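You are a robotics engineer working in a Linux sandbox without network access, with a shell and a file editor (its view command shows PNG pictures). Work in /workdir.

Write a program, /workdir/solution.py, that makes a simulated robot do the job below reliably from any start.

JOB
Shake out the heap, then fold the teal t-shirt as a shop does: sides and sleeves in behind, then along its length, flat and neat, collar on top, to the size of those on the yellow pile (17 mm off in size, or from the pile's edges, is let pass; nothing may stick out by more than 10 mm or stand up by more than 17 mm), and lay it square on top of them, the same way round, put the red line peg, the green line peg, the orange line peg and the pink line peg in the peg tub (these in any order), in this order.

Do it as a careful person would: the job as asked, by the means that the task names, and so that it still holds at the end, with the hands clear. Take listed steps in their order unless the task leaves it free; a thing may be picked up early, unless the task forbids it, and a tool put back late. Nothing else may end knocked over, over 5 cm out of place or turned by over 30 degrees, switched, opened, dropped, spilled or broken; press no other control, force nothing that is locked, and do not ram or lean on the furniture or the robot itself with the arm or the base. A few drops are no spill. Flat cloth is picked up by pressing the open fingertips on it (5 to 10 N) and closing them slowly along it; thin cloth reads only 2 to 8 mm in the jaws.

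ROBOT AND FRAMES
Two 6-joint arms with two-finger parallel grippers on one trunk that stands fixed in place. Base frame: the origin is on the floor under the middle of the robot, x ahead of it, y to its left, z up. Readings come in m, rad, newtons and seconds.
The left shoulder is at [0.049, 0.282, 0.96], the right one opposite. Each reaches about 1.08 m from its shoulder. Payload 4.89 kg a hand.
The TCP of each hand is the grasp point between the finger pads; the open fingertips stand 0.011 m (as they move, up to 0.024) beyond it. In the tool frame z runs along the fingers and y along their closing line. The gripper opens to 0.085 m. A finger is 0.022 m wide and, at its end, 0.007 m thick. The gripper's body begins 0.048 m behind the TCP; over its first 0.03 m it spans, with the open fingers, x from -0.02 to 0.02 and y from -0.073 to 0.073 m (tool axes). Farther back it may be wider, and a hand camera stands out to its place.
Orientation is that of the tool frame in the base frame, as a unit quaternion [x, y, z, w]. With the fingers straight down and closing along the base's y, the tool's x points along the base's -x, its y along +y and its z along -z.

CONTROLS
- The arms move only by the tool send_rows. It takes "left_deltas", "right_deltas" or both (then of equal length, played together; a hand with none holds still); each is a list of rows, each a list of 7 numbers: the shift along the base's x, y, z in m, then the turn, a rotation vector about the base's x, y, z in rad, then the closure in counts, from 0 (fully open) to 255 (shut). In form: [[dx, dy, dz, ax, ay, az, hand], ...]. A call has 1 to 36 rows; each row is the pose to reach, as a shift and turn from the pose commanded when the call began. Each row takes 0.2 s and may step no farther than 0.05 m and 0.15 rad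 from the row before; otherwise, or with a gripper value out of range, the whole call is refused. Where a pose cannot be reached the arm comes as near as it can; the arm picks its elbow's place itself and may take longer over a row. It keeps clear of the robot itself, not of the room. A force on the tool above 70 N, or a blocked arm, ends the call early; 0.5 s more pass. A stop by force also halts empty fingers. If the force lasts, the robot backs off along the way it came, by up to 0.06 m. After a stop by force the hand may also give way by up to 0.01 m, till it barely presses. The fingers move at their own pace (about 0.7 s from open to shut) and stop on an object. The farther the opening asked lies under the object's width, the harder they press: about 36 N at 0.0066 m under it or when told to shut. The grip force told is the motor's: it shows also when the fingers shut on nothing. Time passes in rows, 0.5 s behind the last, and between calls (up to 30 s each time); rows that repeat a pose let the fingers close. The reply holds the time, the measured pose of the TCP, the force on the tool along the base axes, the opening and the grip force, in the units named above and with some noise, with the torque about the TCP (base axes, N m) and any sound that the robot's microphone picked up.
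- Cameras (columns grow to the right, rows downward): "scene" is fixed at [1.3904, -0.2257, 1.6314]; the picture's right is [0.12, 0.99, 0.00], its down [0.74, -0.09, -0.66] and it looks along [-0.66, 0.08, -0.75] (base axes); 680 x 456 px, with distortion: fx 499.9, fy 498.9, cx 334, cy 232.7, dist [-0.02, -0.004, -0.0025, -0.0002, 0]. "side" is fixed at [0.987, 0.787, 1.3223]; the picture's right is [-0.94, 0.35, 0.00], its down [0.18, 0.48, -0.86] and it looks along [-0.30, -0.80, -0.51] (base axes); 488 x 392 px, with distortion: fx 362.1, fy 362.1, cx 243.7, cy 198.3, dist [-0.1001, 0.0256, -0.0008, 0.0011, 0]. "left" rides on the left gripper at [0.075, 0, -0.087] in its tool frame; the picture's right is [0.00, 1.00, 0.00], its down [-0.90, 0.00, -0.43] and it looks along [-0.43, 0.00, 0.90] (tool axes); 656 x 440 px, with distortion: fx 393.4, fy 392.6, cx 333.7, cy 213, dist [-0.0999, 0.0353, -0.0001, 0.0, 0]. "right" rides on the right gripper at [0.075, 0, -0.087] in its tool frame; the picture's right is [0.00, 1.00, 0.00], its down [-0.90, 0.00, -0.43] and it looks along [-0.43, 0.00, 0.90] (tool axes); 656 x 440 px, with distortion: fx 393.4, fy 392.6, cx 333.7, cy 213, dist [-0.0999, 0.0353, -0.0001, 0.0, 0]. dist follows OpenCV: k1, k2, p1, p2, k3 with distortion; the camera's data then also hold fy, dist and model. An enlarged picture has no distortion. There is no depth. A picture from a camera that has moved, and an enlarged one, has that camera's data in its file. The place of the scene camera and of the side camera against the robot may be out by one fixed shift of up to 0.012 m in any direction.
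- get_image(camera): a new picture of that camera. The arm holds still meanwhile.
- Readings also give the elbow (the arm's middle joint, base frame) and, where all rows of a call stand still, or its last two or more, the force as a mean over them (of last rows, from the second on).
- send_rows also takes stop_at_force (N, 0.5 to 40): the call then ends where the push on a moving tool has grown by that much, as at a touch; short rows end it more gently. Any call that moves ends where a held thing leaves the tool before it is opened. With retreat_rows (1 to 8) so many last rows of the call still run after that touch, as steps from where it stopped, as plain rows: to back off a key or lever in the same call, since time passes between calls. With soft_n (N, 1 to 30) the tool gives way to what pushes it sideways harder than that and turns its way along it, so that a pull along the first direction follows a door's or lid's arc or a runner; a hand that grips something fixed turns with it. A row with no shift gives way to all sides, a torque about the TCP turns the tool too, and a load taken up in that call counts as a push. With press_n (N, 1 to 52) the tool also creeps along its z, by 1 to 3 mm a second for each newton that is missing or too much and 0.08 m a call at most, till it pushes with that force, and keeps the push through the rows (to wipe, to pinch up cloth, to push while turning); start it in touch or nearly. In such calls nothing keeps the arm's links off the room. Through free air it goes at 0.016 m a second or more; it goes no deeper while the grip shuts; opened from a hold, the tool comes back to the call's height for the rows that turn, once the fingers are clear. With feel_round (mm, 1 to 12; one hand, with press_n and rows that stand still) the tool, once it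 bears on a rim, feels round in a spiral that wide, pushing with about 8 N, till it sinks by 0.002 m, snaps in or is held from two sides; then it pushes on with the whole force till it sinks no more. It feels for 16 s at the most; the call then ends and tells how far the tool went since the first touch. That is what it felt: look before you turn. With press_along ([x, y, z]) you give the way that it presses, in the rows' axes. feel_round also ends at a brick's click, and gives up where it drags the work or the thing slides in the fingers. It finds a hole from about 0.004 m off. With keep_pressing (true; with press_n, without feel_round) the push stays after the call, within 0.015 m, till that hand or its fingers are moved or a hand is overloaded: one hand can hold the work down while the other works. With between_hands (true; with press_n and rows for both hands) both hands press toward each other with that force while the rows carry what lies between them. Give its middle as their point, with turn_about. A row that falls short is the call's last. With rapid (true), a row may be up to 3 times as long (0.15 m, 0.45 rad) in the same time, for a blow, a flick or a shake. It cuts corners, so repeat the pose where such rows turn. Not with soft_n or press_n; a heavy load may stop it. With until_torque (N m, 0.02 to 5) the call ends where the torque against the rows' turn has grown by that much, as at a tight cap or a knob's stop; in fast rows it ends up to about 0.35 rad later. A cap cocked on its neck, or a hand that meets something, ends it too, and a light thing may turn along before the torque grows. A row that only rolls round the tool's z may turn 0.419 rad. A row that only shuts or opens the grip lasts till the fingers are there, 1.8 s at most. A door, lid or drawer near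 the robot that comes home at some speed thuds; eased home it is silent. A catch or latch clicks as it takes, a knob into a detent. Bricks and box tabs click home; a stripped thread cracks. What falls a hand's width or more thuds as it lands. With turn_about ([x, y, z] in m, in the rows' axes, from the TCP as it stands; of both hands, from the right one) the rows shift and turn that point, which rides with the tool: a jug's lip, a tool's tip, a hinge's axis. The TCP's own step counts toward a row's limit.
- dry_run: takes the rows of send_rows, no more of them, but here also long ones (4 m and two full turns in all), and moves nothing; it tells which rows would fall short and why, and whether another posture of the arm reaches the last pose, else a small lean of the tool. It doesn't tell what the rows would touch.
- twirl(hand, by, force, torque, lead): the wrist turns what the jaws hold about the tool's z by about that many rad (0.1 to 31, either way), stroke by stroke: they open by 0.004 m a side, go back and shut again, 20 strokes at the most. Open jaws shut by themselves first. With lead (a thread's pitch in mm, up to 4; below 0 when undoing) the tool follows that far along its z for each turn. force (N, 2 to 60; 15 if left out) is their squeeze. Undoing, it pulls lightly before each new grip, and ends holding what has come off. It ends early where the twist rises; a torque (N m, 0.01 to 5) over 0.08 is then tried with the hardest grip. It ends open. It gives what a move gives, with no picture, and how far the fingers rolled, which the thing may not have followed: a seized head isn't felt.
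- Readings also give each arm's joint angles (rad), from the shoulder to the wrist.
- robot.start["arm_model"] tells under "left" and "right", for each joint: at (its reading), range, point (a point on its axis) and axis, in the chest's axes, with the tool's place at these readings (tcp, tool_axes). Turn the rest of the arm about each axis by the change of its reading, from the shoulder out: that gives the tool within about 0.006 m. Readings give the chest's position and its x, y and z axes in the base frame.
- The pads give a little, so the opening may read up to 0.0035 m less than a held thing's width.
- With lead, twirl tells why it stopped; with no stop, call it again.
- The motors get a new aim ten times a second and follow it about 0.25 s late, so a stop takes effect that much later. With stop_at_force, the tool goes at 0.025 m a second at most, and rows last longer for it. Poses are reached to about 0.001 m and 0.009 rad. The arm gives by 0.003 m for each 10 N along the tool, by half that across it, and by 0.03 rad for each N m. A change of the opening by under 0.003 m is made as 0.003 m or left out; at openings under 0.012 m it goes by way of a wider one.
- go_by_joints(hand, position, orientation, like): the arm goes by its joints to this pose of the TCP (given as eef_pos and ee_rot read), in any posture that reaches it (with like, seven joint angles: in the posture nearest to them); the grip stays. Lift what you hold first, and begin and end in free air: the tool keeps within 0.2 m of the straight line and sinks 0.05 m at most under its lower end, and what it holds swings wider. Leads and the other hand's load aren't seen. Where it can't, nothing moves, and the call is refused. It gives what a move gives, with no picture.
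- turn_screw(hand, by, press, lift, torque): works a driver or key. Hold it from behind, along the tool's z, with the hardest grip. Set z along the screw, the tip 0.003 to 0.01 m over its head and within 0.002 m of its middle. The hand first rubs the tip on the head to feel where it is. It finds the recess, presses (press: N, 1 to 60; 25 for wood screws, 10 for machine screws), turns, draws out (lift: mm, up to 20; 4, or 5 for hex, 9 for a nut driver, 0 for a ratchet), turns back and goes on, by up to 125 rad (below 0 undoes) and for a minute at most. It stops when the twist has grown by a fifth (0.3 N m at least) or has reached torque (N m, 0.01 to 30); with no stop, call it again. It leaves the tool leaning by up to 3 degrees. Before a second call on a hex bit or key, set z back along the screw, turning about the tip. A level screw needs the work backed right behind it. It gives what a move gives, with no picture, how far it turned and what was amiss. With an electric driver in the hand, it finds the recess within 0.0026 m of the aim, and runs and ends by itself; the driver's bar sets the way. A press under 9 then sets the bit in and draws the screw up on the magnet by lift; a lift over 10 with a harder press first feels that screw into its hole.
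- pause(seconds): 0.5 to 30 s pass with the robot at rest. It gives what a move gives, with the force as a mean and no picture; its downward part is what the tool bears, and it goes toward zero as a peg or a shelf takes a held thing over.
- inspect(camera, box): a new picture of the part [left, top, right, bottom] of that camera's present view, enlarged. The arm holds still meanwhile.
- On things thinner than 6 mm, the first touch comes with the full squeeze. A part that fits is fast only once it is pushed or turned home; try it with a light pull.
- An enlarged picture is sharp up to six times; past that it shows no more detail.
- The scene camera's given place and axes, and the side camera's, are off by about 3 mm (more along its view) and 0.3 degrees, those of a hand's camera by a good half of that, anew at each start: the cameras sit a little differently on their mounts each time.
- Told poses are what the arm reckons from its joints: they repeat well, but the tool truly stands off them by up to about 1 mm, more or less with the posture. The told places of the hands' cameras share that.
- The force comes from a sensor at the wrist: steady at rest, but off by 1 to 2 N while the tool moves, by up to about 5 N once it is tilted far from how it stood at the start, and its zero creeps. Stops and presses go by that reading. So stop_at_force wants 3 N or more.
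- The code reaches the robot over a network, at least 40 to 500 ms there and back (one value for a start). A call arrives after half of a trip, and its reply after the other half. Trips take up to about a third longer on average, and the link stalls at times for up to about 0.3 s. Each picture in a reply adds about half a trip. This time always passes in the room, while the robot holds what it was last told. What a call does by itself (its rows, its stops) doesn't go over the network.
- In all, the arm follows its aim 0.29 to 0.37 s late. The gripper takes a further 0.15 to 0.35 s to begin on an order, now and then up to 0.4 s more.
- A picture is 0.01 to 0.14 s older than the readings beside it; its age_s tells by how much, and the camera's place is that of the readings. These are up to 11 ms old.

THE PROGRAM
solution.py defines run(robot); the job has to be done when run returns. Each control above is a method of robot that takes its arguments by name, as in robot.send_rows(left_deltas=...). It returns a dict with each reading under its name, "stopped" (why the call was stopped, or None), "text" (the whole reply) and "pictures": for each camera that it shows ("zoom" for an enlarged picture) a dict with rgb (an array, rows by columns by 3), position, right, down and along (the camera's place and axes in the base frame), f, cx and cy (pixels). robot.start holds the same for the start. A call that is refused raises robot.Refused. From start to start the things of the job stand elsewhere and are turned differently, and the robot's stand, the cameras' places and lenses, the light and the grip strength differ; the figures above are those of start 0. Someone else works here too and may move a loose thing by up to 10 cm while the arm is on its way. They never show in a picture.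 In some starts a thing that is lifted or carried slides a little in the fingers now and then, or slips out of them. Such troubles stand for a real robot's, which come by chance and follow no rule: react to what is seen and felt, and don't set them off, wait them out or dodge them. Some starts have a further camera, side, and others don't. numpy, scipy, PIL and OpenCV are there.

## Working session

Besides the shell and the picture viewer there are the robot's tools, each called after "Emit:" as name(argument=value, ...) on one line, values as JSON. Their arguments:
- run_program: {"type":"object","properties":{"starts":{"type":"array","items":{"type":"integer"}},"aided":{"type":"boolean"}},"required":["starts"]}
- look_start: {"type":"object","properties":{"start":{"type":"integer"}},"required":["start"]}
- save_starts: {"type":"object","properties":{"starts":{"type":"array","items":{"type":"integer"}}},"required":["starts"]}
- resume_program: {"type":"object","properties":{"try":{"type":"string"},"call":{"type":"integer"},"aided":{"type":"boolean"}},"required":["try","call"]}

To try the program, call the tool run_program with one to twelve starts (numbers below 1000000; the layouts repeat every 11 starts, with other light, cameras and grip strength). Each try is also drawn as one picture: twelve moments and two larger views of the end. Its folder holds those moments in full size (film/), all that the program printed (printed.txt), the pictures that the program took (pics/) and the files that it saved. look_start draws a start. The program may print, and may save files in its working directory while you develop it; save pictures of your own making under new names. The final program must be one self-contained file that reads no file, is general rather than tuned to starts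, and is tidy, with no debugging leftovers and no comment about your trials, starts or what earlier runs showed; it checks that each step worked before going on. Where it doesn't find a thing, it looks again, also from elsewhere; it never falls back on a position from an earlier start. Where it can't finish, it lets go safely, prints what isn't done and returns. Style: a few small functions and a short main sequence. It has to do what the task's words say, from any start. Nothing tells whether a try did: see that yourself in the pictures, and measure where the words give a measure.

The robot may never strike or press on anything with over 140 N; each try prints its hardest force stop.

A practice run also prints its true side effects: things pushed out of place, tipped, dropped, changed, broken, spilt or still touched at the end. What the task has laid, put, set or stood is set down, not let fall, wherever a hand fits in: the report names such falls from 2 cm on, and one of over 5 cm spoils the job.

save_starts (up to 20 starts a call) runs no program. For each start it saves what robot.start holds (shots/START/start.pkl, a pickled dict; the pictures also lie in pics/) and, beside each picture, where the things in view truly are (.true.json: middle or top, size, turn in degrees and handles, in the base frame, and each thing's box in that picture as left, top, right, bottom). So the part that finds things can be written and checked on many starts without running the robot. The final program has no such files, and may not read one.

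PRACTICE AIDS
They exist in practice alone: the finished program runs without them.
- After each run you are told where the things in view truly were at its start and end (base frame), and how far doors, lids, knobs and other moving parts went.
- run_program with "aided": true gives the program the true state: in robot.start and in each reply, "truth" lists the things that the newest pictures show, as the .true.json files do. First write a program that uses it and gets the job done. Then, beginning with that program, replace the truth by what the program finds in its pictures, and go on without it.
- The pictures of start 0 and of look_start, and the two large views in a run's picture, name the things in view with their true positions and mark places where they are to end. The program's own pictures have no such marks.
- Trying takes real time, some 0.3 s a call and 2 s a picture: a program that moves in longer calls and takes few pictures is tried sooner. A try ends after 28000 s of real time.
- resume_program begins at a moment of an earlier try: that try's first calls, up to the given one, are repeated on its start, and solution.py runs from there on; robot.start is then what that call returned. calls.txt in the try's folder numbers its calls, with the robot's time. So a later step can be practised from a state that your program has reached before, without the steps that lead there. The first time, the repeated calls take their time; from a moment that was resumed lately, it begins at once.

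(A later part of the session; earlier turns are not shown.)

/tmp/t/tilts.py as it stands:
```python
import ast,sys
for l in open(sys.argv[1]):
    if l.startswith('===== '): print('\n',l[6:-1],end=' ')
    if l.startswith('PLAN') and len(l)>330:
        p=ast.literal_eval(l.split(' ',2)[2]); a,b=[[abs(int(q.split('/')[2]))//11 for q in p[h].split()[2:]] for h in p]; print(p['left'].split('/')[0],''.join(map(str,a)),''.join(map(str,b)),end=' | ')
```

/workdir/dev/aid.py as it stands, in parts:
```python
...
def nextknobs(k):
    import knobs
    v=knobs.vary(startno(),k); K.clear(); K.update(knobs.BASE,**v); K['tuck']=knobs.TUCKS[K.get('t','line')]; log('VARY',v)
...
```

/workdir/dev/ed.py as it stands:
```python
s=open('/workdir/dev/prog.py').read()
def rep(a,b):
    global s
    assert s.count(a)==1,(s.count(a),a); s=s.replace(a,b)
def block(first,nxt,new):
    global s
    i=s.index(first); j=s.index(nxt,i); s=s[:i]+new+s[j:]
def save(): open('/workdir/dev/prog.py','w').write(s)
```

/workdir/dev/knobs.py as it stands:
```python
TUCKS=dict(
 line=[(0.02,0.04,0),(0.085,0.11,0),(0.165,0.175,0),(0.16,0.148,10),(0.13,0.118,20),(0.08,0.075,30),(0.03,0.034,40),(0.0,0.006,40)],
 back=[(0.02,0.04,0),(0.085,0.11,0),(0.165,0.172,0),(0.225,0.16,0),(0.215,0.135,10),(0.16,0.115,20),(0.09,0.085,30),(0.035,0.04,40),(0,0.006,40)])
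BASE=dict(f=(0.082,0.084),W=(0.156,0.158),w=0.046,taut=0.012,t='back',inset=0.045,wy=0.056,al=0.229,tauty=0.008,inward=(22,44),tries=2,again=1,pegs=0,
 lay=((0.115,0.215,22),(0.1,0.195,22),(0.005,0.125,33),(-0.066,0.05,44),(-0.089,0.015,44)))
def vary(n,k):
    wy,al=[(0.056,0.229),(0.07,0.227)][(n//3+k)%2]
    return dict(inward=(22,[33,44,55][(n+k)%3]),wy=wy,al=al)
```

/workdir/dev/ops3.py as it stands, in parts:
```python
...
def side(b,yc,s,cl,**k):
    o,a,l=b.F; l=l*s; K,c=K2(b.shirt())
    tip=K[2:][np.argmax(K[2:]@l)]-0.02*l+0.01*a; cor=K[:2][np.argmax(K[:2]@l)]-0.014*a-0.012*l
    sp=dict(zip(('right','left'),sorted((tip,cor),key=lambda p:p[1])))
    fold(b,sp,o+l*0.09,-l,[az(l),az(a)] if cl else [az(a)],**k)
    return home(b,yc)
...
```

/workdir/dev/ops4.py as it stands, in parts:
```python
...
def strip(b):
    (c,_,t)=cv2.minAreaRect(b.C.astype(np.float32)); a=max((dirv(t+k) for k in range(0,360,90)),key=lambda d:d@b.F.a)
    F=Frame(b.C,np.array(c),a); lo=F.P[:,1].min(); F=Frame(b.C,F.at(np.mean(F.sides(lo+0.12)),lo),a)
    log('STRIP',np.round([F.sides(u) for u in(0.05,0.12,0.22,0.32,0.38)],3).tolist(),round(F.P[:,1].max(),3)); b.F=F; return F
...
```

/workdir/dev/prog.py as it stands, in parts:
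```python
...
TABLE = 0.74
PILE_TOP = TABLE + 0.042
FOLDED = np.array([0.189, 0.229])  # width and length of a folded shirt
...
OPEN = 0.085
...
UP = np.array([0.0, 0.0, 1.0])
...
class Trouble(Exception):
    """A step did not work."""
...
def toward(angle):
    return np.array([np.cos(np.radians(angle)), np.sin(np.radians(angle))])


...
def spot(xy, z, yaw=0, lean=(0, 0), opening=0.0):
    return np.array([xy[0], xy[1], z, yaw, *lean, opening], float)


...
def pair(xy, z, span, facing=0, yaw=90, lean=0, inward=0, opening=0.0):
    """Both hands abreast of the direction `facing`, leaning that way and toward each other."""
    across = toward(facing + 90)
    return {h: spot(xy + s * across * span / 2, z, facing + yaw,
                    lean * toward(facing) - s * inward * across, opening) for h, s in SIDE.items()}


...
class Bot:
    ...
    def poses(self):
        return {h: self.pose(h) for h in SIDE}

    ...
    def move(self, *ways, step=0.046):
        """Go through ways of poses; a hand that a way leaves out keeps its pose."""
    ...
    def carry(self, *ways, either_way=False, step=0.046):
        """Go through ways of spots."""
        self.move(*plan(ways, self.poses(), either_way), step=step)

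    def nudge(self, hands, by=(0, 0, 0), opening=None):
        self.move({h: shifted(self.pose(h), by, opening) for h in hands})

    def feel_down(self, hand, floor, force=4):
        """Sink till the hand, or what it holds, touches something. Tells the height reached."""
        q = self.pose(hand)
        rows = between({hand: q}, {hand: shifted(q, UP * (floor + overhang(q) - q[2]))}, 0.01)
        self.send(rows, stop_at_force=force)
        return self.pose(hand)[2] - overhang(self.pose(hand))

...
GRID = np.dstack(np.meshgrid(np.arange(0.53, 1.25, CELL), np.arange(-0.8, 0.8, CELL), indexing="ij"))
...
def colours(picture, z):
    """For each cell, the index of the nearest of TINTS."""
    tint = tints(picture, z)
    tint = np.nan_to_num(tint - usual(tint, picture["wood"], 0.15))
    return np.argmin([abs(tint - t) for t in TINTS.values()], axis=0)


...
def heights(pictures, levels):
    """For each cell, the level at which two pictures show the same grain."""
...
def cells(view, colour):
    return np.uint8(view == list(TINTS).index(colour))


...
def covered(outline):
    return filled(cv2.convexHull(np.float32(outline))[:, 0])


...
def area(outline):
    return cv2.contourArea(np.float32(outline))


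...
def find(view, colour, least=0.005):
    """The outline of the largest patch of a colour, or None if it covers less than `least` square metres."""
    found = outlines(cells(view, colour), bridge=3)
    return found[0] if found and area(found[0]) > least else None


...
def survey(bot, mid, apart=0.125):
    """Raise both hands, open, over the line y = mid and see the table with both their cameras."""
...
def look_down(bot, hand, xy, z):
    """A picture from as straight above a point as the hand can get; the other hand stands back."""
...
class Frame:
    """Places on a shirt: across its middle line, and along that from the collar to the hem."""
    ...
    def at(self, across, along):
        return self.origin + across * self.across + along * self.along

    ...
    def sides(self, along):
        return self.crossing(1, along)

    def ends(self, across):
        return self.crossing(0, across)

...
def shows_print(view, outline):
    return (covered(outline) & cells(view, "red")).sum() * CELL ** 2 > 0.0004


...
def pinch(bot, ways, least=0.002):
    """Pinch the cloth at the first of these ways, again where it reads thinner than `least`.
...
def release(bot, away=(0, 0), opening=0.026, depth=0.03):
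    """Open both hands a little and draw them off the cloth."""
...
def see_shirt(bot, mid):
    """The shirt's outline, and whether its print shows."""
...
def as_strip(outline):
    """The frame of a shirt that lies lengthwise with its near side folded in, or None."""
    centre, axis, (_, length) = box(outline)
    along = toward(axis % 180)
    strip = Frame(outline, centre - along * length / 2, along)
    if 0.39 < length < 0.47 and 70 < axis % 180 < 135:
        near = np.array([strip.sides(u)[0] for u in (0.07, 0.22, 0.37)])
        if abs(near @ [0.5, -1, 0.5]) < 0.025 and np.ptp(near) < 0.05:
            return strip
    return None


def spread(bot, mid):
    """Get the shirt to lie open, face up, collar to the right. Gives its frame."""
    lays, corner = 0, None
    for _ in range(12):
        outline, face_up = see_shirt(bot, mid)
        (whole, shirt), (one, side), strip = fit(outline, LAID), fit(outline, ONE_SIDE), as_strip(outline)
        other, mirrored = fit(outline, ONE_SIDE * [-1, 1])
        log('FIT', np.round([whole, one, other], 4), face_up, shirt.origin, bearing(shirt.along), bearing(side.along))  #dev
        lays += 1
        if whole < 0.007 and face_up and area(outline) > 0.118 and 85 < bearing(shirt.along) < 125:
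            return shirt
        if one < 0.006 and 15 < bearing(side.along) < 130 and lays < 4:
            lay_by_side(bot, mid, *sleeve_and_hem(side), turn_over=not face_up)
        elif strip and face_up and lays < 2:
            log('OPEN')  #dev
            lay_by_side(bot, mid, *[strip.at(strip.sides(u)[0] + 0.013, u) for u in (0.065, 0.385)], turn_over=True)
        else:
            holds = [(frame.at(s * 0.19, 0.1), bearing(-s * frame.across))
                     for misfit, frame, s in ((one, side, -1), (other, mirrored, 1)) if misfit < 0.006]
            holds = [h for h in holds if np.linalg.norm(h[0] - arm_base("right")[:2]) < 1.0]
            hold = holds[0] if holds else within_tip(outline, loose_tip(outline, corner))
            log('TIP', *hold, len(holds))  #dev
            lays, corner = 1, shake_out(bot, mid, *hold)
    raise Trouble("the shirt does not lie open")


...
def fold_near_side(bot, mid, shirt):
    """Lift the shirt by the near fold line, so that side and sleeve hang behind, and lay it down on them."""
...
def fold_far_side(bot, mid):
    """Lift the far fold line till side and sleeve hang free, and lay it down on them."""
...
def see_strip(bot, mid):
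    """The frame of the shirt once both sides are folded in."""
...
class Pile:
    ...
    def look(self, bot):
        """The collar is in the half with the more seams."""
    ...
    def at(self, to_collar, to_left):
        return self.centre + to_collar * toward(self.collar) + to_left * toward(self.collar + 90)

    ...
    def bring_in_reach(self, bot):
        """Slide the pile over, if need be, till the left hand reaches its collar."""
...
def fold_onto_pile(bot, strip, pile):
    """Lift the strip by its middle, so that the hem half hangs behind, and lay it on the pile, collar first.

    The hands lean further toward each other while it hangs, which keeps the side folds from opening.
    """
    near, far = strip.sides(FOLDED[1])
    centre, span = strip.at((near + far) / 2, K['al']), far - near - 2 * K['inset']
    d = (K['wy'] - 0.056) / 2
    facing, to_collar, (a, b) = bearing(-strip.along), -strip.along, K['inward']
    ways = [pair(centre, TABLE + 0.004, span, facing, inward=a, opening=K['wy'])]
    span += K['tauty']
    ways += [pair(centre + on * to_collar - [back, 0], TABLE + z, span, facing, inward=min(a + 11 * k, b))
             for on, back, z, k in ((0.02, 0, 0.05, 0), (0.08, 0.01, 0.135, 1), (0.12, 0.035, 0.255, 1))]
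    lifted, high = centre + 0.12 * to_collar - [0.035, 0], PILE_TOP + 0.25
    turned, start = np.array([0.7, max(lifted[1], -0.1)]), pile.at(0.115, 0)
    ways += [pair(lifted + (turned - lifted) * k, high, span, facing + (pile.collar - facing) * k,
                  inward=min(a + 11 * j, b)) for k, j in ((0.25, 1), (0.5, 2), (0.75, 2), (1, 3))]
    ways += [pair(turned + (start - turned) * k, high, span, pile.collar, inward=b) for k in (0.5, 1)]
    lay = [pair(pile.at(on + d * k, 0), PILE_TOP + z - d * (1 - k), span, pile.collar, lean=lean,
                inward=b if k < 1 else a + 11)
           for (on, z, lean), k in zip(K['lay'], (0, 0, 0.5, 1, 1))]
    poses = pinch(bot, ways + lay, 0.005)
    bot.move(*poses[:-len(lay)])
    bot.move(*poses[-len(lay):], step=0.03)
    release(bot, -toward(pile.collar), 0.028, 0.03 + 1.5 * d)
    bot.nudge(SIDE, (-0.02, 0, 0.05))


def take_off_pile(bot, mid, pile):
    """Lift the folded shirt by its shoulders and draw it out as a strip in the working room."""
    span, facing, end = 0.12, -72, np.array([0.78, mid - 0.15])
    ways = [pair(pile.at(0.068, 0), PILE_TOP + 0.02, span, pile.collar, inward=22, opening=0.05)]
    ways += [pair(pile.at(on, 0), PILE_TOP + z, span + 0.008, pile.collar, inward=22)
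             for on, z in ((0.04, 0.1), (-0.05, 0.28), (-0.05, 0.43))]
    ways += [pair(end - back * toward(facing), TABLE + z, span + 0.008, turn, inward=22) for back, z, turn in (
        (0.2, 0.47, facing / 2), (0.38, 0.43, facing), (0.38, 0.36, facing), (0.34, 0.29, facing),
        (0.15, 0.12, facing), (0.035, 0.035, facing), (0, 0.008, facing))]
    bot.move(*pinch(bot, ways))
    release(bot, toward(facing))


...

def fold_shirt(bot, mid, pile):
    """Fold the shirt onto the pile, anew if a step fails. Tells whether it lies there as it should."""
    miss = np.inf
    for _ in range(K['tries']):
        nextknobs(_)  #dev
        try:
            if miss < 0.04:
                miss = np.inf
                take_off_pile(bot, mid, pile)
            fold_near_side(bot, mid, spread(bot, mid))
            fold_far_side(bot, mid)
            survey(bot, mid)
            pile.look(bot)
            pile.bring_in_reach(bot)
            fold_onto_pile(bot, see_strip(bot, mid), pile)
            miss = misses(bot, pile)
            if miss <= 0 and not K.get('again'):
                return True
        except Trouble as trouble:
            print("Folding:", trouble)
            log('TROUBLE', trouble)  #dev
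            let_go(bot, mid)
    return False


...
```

View /workdir/v/a.png

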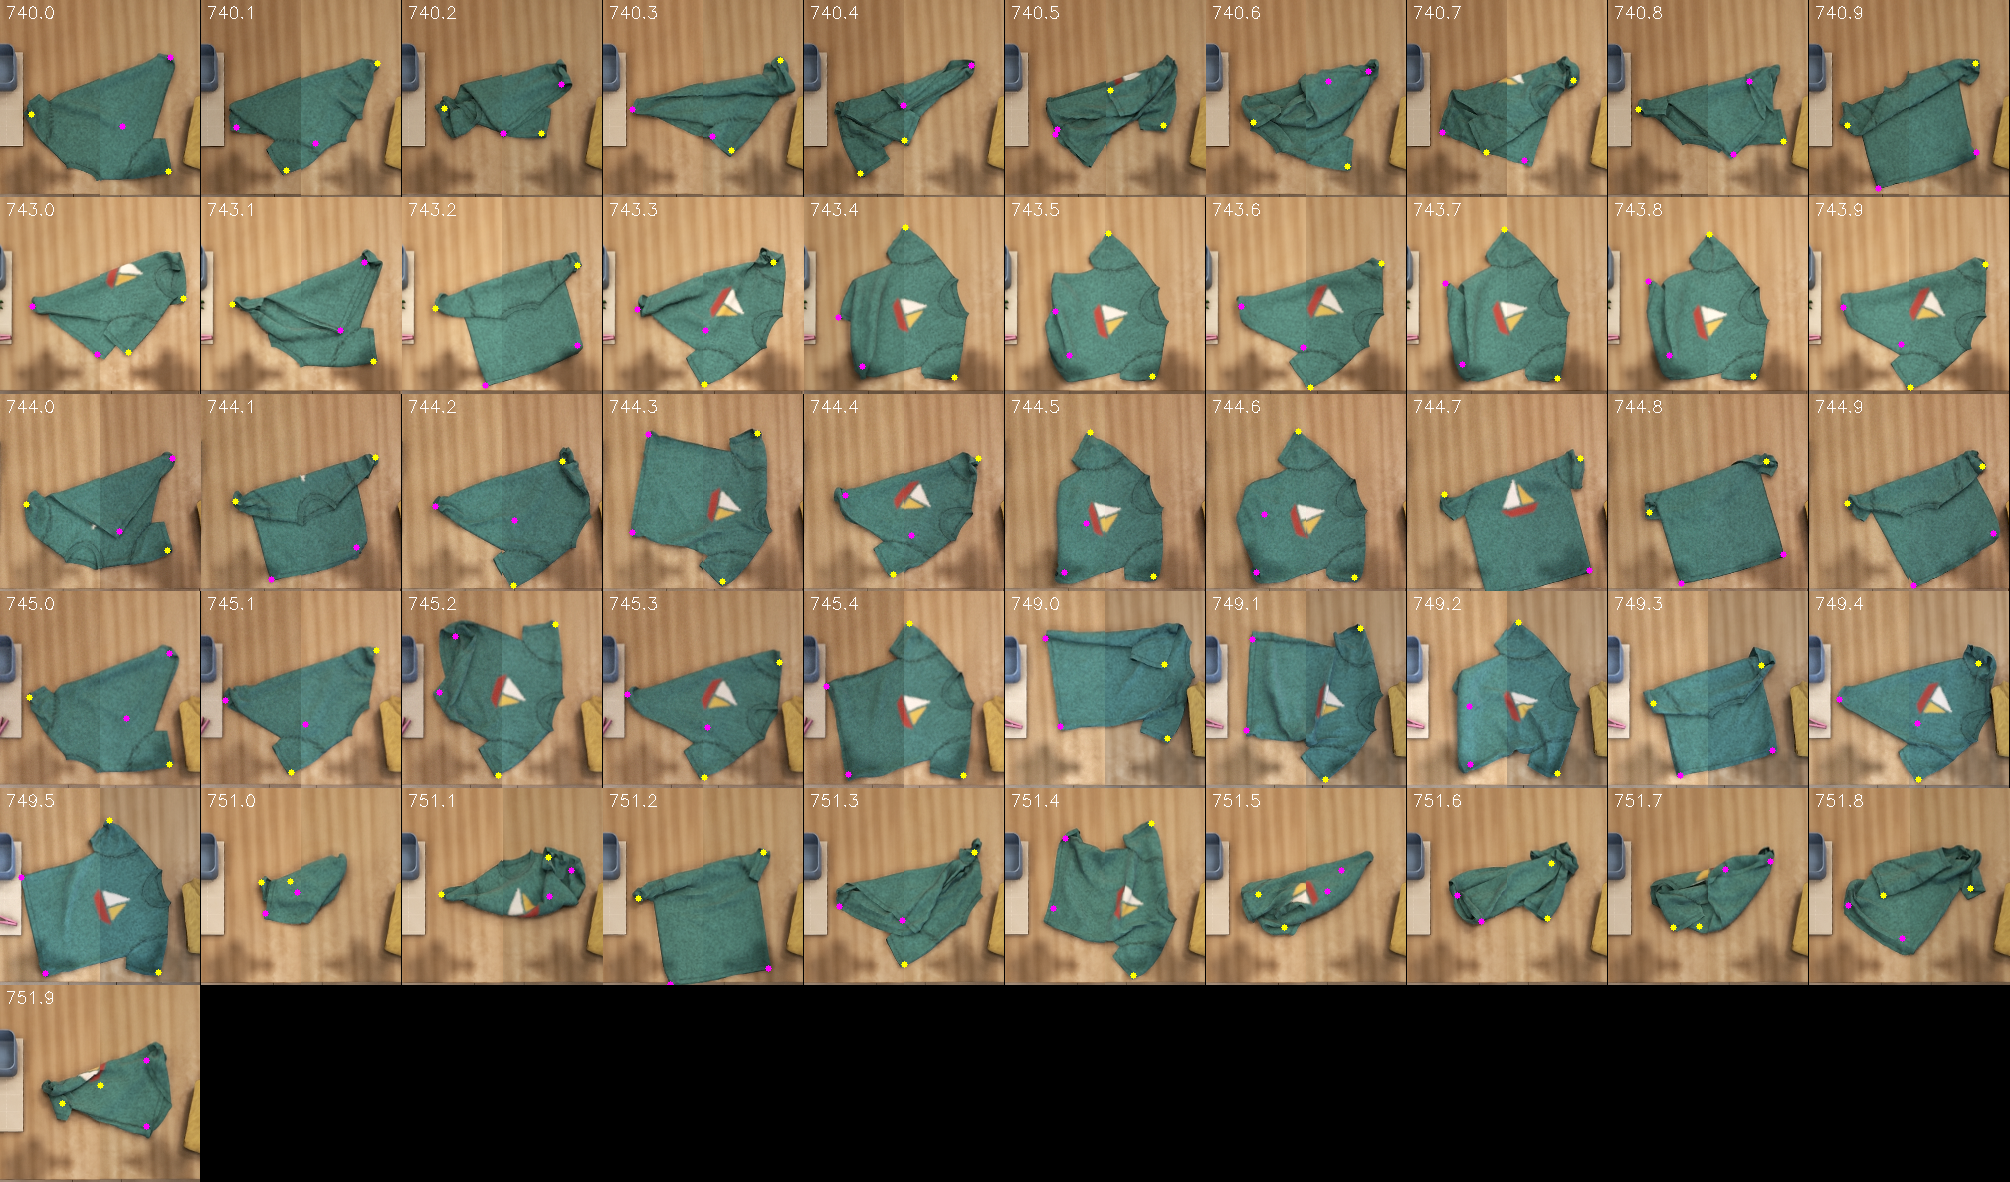

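```bash
cd /workdir
sed -i 's/^        elif l.startswith(.PILE.): pa=n\[2\]/        elif l.startswith("PILE"): pa=n[2]/' dev/own.py; python3 dev/own.py 021 | sed -E 's/ inward//; s/ al 2..//; s/:: .*(F[0-9]+ h[-0-9,]+ (re )?\| H)/\1/' | cut -c1-150
```

```text
740 22 55 wy 56 F23 h150,-142 re | H23 s51 h146,-33 | S27 s42,-48 w167,178,177 | E38 s-32/88,-60/71 199
741 22 33 wy 7 F29 h158,-124 | H26 s80 h165,-29 | S33 s56,-64 w171,164,176 | E47 s-17/75,-53/48 185
741 22 44 wy 56 F42 h154,-107 | H30 s84 h140,-53 | S31 s70,-67 w166,161,177 | E41 s26/76,-68/52 169
742 22 44 wy 7 F41 h162,-122 re | H22 s38 h161,-41 re | S26 s17,-74 w170,175,171 | E42 s-17/78,-68/52 187
743 22 55 wy 7 F39 h144,-93 | H24 s62 h155,-97 | S21 s20,-90 w175,174,184 | E36 s-31/62,-73/46 206
744 22 33 wy 56 F26 h145,-140 | H23 s61 h147,-41 | S27 s32,-67 w167,167,179 | E43 s-6/80,-31/81 202
745 22 44 wy 56 F22 h165,-142 | H23 s51 h151,-22 | S24 s41,-71 w172,171,172 | E45 s1/75,-71/53 182
745 22 55 wy 7 F22 h138,-135 | H24 s56 h144,-42 | S33 s29,-92 w173,168,172 | E44 s-19/69,-81/71 181
746 22 55 wy 56 F39 h69,-112 re | H26 s56 h139,-69 | S27 s-39,-74 w177,179,160 | E39 s-18/66,-53/56 208
746 22 33 wy 7 F36 h134,-131 | H25 s35 h140,-64 | S28 s20,-92 w171,175,174 | E41 s-15/83,-52/66 200
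747 22 33 wy 7 F23 h148,-144 | H24 s57 h149,-23 | S30 s38,-77 w168,171,177 | E38 s-37/79,-74/73 194
747 22 44 wy 56 F44 h132,-109 | H33 s44 h131,-63 | S36 s19,-99 w170,162,178 | E38 s-45/65,-98/58 208
748 22 44 wy 7 F27 h92,-142 re | H17 s66 h153,-30 | S24 s46,-61 w164,165,171 | E55 s5/57,-60/72 179
748 22 55 wy 56 F27 h139,-119 | H27 s66 h143,-16 | S28 s42,-85 w170,168,177 | E47 s-30/43,-42/21 178
749 22 55 wy 7 F31 h148,-128 | H31 s67 h150,-45 | S25 s28,-60 w172,174,178 | E40 s-8/67,-67/85 191
749 22 33 wy 56 F20 h146,-149 | H21 s58 h137,-21 | S25 s25,-82 w173,178,173 | E43 s-18/59,-83/77 191
750 22 33 wy 56 F23 h120,-141 | H20 s56 h140,-43 re | S28 s21,-86 w175,176,186 | E44 s-44/81,-74/70 206
750 22 44 wy 7 F37 h56,-108 | H30 s73 h152,-47 | S29 s61,-62 w171,177,189 | E49 s37/91,-58/62 182
751 22 44 wy 56 F27 h156,-126 | H21 s51 h153,-32 | S28 s36,-82 w169,167,174 | E42 s-41/82,-70/59 184
```

```bash
cd /workdir; for n in 740 743 746 747 748 750; do echo -n "$n "; python3 /tmp/t/tilts.py runs/021_start$n/log.txt; echo; done
cat > /tmp/t/e6.py <<'E'
exec(open('/workdir/dev/ed.py').read())
block('def take_off_pile(','def fold_shirt(','''def take_off_pile(bot, mid, pile, outline):
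    """Lift the folded shirt by the tips of its collar and draw it out in the working room."""
    packet = Frame(outline, pile.centre, toward(pile.collar))
    start, span, facing, end = min(packet.ends(at)[1] for at in (-0.055, 0.055)) - 0.011, 0.105, -72, [0.79, mid - 0.17]
    ways = [pair(pile.at(start, 0), PILE_TOP + 0.008, span, pile.collar, inward=22, opening=0.028)]
    ways += [pair(pile.at(on, 0), PILE_TOP + z, span + 0.004, pile.collar, inward=22)
             for on, z in ((0.06, 0.1), (-0.05, 0.3), (-0.05, 0.45))]
    ways += [pair(end - back * toward(facing), TABLE + z, span + 0.004, turn, inward=22) for back, z, turn in (
        (0.2, 0.49, facing / 2), (0.4, 0.46, facing), (0.4, 0.38, facing), (0.36, 0.31, facing),
        (0.15, 0.12, facing), (0.035, 0.035, facing), (0, 0.008, facing))]
    bot.move(*pinch(bot, ways))
    release(bot, toward(facing))


class Packet:
    """The folded shirt as seen on the pile."""

    def __init__(self, bot, pile):
        bot.carry({h: spot(q, max(q[2], 0.95), q[3], opening=OPEN) for h, q in bot.poses().items()})
        log('VIEWS', *pile.centre, pile.collar)  #dev
        pictures = [look_down(bot, "right", pile.centre + [0.03, 0.06 * s], PILE_TOP + 0.29) for s in (1, -1)]
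        view = np.where(GRID[..., 1] > pile.centre[1], *[colours(p, PILE_TOP + 0.012) for p in pictures])
        self.outline = find(view, "teal")
        if self.outline is None or not shows_print(view, self.outline) or area(self.outline) > 0.06:
            raise Trouble("the shirt does not lie folded on the pile")
        self.points = Frame(self.outline, pile.centre, toward(pile.collar)).points
        self.out = np.r_[self.points.max(0), -self.points.min(0)] - np.tile(FOLDED, 2) / 2
        inner = cv2.erode(covered(self.outline), np.ones((13, 13), np.uint8)) > 0
        self.cells, self.heights = GRID[inner], heights(pictures, PILE_TOP + np.arange(0, 0.07, 0.002))[inner] - PILE_TOP
        self.top = np.percentile(self.heights, 97) + 0.003
        log('END', np.round(np.ptp(self.points, axis=0) * 1e3), 'right far left near', np.round(self.out * 1e3), 'top', round(self.top * 1e3))  #dev

    def miss(self):
        """By how much it misses the limits of size, place and height; 0 or less if it keeps them."""
        return max(self.out.max() - 0.01, -self.out.min() - 0.017, self.top - 0.038,
                   abs(np.ptp(self.points, axis=0) - FOLDED).max() - 0.017)


def pat_flat(bot, pile, packet):
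    """Press the highest places of the folded shirt down."""
    left = packet.heights.copy()
    for _ in range(K['pats']):
        xy = packet.cells[np.argmax([np.percentile(left[np.linalg.norm(packet.cells - c, axis=1) < 0.016], 30)
                                     for c in packet.cells[::7]]) * 7]
        left[np.linalg.norm(packet.cells - xy, axis=1) < 0.025] = 0
        bot.carry(*[{"right": spot(xy, PILE_TOP + z, pile.collar, opening=0.025)} for z in (0.07, 0.03)])
        log('PAT', xy - pile.centre, bot.feel_down("right", PILE_TOP, 12) - PILE_TOP)  #dev
        bot.nudge(["right"], 0.06 * UP)


def push_in(bot, pile, packet, side):
    """Push in what sticks out on one side (1 is the right one), with the open fingers held along that side."""
    out = packet.points[:, 0] * side
    along = np.median(packet.points[out > out.max() - 0.005, 1])
    bot.carry(*[{"right": spot(pile.at(along, -side * off), PILE_TOP + z, pile.collar + 90, opening=0.035)}
                for off, z in ((out.max() + 0.025, 0.08), (out.max() + 0.025, 0.002), (out.max() + 0.012, 0.002))])
    bot.carry(*[{"right": spot(pile.at(along, -side * off), PILE_TOP + z, pile.collar + 90, opening=0.035)}
                for off, z in ((out.max() - 0.004, 0.002), (out.max() + 0.02, 0.002), (out.max() + 0.025, 0.08))], step=0.01)


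''')
block('    miss = np.inf\n    for _ in range(K','        except Trouble as trouble:\n            print("Folding','''    packet = None
    for _ in range(K['tries']):
        nextknobs(_)  #dev
        try:
            if packet:
                packet, outline = None, packet.outline
                take_off_pile(bot, mid, pile, outline)
            shirt = spread(bot, mid)
            if _ and K.get('stop'): return  #dev
            fold_near_side(bot, mid, shirt)
            fold_far_side(bot, mid)
            survey(bot, mid)
            pile.look(bot)
            pile.bring_in_reach(bot)
            fold_onto_pile(bot, see_strip(bot, mid), pile)
            packet = Packet(bot, pile)
            pat_flat(bot, pile, packet)
            packet = Packet(bot, pile)
            if max(packet.out[::2]) > 0.003:
                push_in(bot, pile, packet, 1 if packet.out[0] > packet.out[2] else -1)
                packet = Packet(bot, pile)
            if packet.miss() <= 0 and not K.get('again'):
                return True
''')
rep('''    if 0.39 < length < 0.47 and 70 < axis % 180 < 135:
        near = np.array([strip.sides(u)[0] for u in (0.07, 0.22, 0.37)])
        if abs(near @ [0.5, -1, 0.5]) < 0.025 and np.ptp(near) < 0.05:
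            return strip
    return None
''','''    return strip if 0.39 < length < 0.48 and 70 < axis % 180 < 135 else None
''')
rep('''lengthwise with its near side folded in, or None''','''lengthwise, collar to the right, or None''')
rep('''    for _ in range(12):
        outline, face_up = see_shirt(bot, mid)''','''    for _ in range(K['looks']):
        outline, face_up = see_shirt(bot, mid)
        if _ == K['looks'] - 1 and K.get('stop'): log('FIT', [0, 0, 0], face_up); return  #dev''')
rep('''pile.at(on + d * k, 0), PILE_TOP + z - d''','''pile.at(on + d * k, -0.002), PILE_TOP + z - d''')
save()
s=open('/workdir/dev/knobs.py').read(); s=s[:s.index('def vary')]+'''BASE.update(f=(0.078,0.08),wy=0.062,al=0.228,pats=3,looks=8,stop=1)
def vary(n,k):
    i=n-752; W=[0.164,0.174][i%2]
    return dict(inward=(22,[44,55][i//2%2]),W=(W,W+0.002),inset=[0.045,0.056,0.056][i//4%3] if i<8 else [0.045,0.056,0.056,0.045][i%4],looks=8 if k==0 else 1)
'''
open('/workdir/dev/knobs.py','w').write(s)
E
python3 /tmp/t/e6.py; cd /tmp/t; rm -f log.txt; python3 /workdir/dev/sim.py 752 753 754 758 759; grep -E '^(UNR|CLO|Tra|TRO|PAT|END|=====T)' log.txt | cut -c1-40 | tr '\n' ' '; python3 tilts.py log.txt
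```

```text
740 13 223334455555533 223334455555533 | 
743 16 223334455555533 223334455555533 | 
746 13 223334455555533 223334455555533 | 13 223333333333333 223333333333333 | 
747 -164 222233333433333 223333333333333 | -165 222234444444433 223334444444433 | 
748 -164 122234444544433 223334444444433 | -165 222234455555533 223334455555533 | 
750 12 223333333433333 223333333333333 | 14 223334444444433 223334444444433 | 
END [189. 229.] right far left near [ 0. PAT [-0.04958216 -0.00405122] 0.0 PAT [-0.02958216  0.01994878] 0.0 PAT [0.04241784 0.03194878] 0.0 END [189. 229.] right far left near [ 0. =====T 212 7 ['down', 'diag', 'flat', 'h UNREACH 0.005 END [189. 229.] right far left near [-0. PAT [-0.10855911 -0.06883488] 0.0 PAT [-0.04855911  0.00716512] 0.0 PAT [ 0.04144089 -0.02883488] 0.0 END [189. 229.] right far left near [-0. =====T 234 7 ['down', 'diag', 'flat', 'h END [189. 229.] right far left near [-0. PAT [-0.11160426  0.06419706] 0.0 PAT [-0.04560426  0.00219706] 0.0 PAT [-0.03360426 -0.03580294] 0.0 END [189. 229.] right far left near [-0. UNREACH 0.016 UNREACH move 0.016 =====T 196 7 ['down', 'diag', 'flat', 'h END [189. 229.] right far left near [ 0. PAT [-0.050633   -0.02292336] 0.0 PAT [-0.034633    0.00707664] 0.0 PAT [0.045367   0.02507664] 0.0 END [189. 229.] right far left near [ 0. UNREACH 0.028 UNREACH move 0.028 UNREACH move 0.013 =====T 216 7 ['down', 'diag', 'flat', 'h UNREACH 0.003 END [189. 229.] right far left near [ 0. PAT [-0.1089385   0.05048734] 0.0 PAT [-0.0469385   0.01248734] 0.0 PAT [-0.0409385  -0.02351266] 0.0 END [189. 229.] right far left near [ 0. UNREACH 0.021 UNREACH move 0.021 UNREACH move 0.009 =====T 223 7 ['down', 'diag', 'flat', 'h 
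 752 14 223334444444433 223334444444433 | 
 753 14 223334444444433 223334444444433 | 
 754 14 223334455555533 223334455555533 | 
 758 -165 222234455445533 223334455555533 | 
 759 -165 222234455555533 223334455555533 | 
```

```bash
cd /workdir; wc -l dev/prog.py; cat dev/knobs.py; cat dev/aid.py; ls dev; ls tries 2>/dev/null | tail -3; ls
```

```text
1006 dev/prog.py
TUCKS=dict(
 line=[(0.02,0.04,0),(0.085,0.11,0),(0.165,0.175,0),(0.16,0.148,10),(0.13,0.118,20),(0.08,0.075,30),(0.03,0.034,40),(0.0,0.006,40)],
 back=[(0.02,0.04,0),(0.085,0.11,0),(0.165,0.172,0),(0.225,0.16,0),(0.215,0.135,10),(0.16,0.115,20),(0.09,0.085,30),(0.035,0.04,40),(0,0.006,40)])
BASE=dict(f=(0.082,0.084),W=(0.156,0.158),w=0.046,taut=0.012,t='back',inset=0.045,wy=0.056,al=0.229,tauty=0.008,inward=(22,44),tries=2,again=1,pegs=0,
 lay=((0.115,0.215,22),(0.1,0.195,22),(0.005,0.125,33),(-0.066,0.05,44),(-0.089,0.015,44)))
BASE.update(f=(0.078,0.08),wy=0.062,al=0.228,pats=3,looks=8,stop=1)
def vary(n,k):
    i=n-752; W=[0.164,0.174][i%2]
    return dict(inward=(22,[44,55][i//2%2]),W=(W,W+0.002),inset=[0.045,0.056,0.056][i//4%3] if i<8 else [0.045,0.056,0.056,0.045][i%4],looks=8 if k==0 else 1)
"""development helpers: logging and per-start knobs"""
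import os,re,time,numpy as np
from lib import log,startno
_t=[0,time.time()]
def logplan(cost,poses,arm):
    log('PLAN',round(cost),{h:' '.join('%d/%d/%d'%tuple(p[h][3:6]) for p in poses) for h in poses[0]})
    bad=max(arm(h,p[h])[1][0] for p in poses for h in p)
    if bad>0: log('UNREACH',round(bad,3))
def logmove(rows,clear,arm):
    bad=max(arm(h,np.array([r[h] for r in rows[1:]]))[1].max() for h in rows[0])
    if bad>0.008: log('UNREACH move',round(bad,3))
    if min(clear)<0.01: log('CLOSE',np.round(min(clear),3),int(np.argmin(clear)),len(clear))
def logsend(s):
    L=s.reading; f=lambda h:f"{np.round(s.pose(h)[:3],3)} {np.round(s.pose(h)[3:6])} w={L[h+'_width']:.4f} F={L[h+'_contact_force']}"
    log(f"[t={L['t']:.1f} dt={L['t']-_t[0]:.1f} real={time.time()-_t[1]:.1f}] L {f('left')} R {f('right')} stop={str(L['stopped'])[:90]}"); _t[:]=L['t'],time.time()
def logpic(L):
    log('pic',list(L['pictures'])[0],[{k:v for k,v in t.items() if k!='box'} for t in L.get('truth') or []]); return L
K={}
def nextknobs(k):
    import knobs
    v=knobs.vary(startno(),k); K.clear(); K.update(knobs.BASE,**v); K['tuck']=knobs.TUCKS[K.get('t','line')]; log('VARY',v)
def guarded(main,robot):
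    import traceback,knobs
    K.clear(); K.update(knobs.BASE)
    try: main(robot)
    except Exception as e: log(traceback.format_exc()); print('FAIL',repr(e)[:80])
def endviews(bot,G,ga,g):
    spot=g['spot']; q=bot.pose('right')
    def views():
        log('VIEWS',*G,ga)
        for s in(1,-1): bot.move({'right':g['shifted'](q,(0.025*s,0.04*s,-0.03))}); bot.picture('right')
    views()
    if K.get('pat'):
        u=g['toward'](ga); v=g['toward'](ga+90)
        for a in(-0.085,-0.04,0.005,0.05):
            bot.carry({'right':spot(G+u*a,0.87,ga,opening=0.07)},{'right':spot(G+u*a,0.825,ga,opening=0.07)}); bot.feel_down('right',0.79,8); bot.nudge(['right'],(0,0,0.05))
        bot.move({'right':q}); log('PATTED'); views()
    if not K.get('sideview'): return
    bot.move({'right':spot(G-[0.15,0.2],1.1,opening=0.085)},{'left':spot(G+g['toward'](ga+90)*0.27,0.86,ga-90,(0,60),0.085)}); bot.picture('left')
    bot.carry({'left':spot(G+g['toward'](ga+90)*0.35,1.0,ga-90,opening=0.085)})

__pycache__
aid.py
b2.py
b3.py
ed.py
ends.py
fake.py
flow.py
geo.py
hang.py
hts.py
kin.py
knobs.py
knobs_018.py
knobs_019.py
lib.py
mont.py
ops.py
ops2.py
ops3.py
ops4.py
own.py
pp.sh
prog.py
prog_017.py
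prog_019.py
q.py
queue.json
see.py
sim.py
stack.py
stereo.py
strips.py
sum.sh
surv.py
tops.py
dev
log.txt
pics
runs
shots
solution.py
start0
v
```

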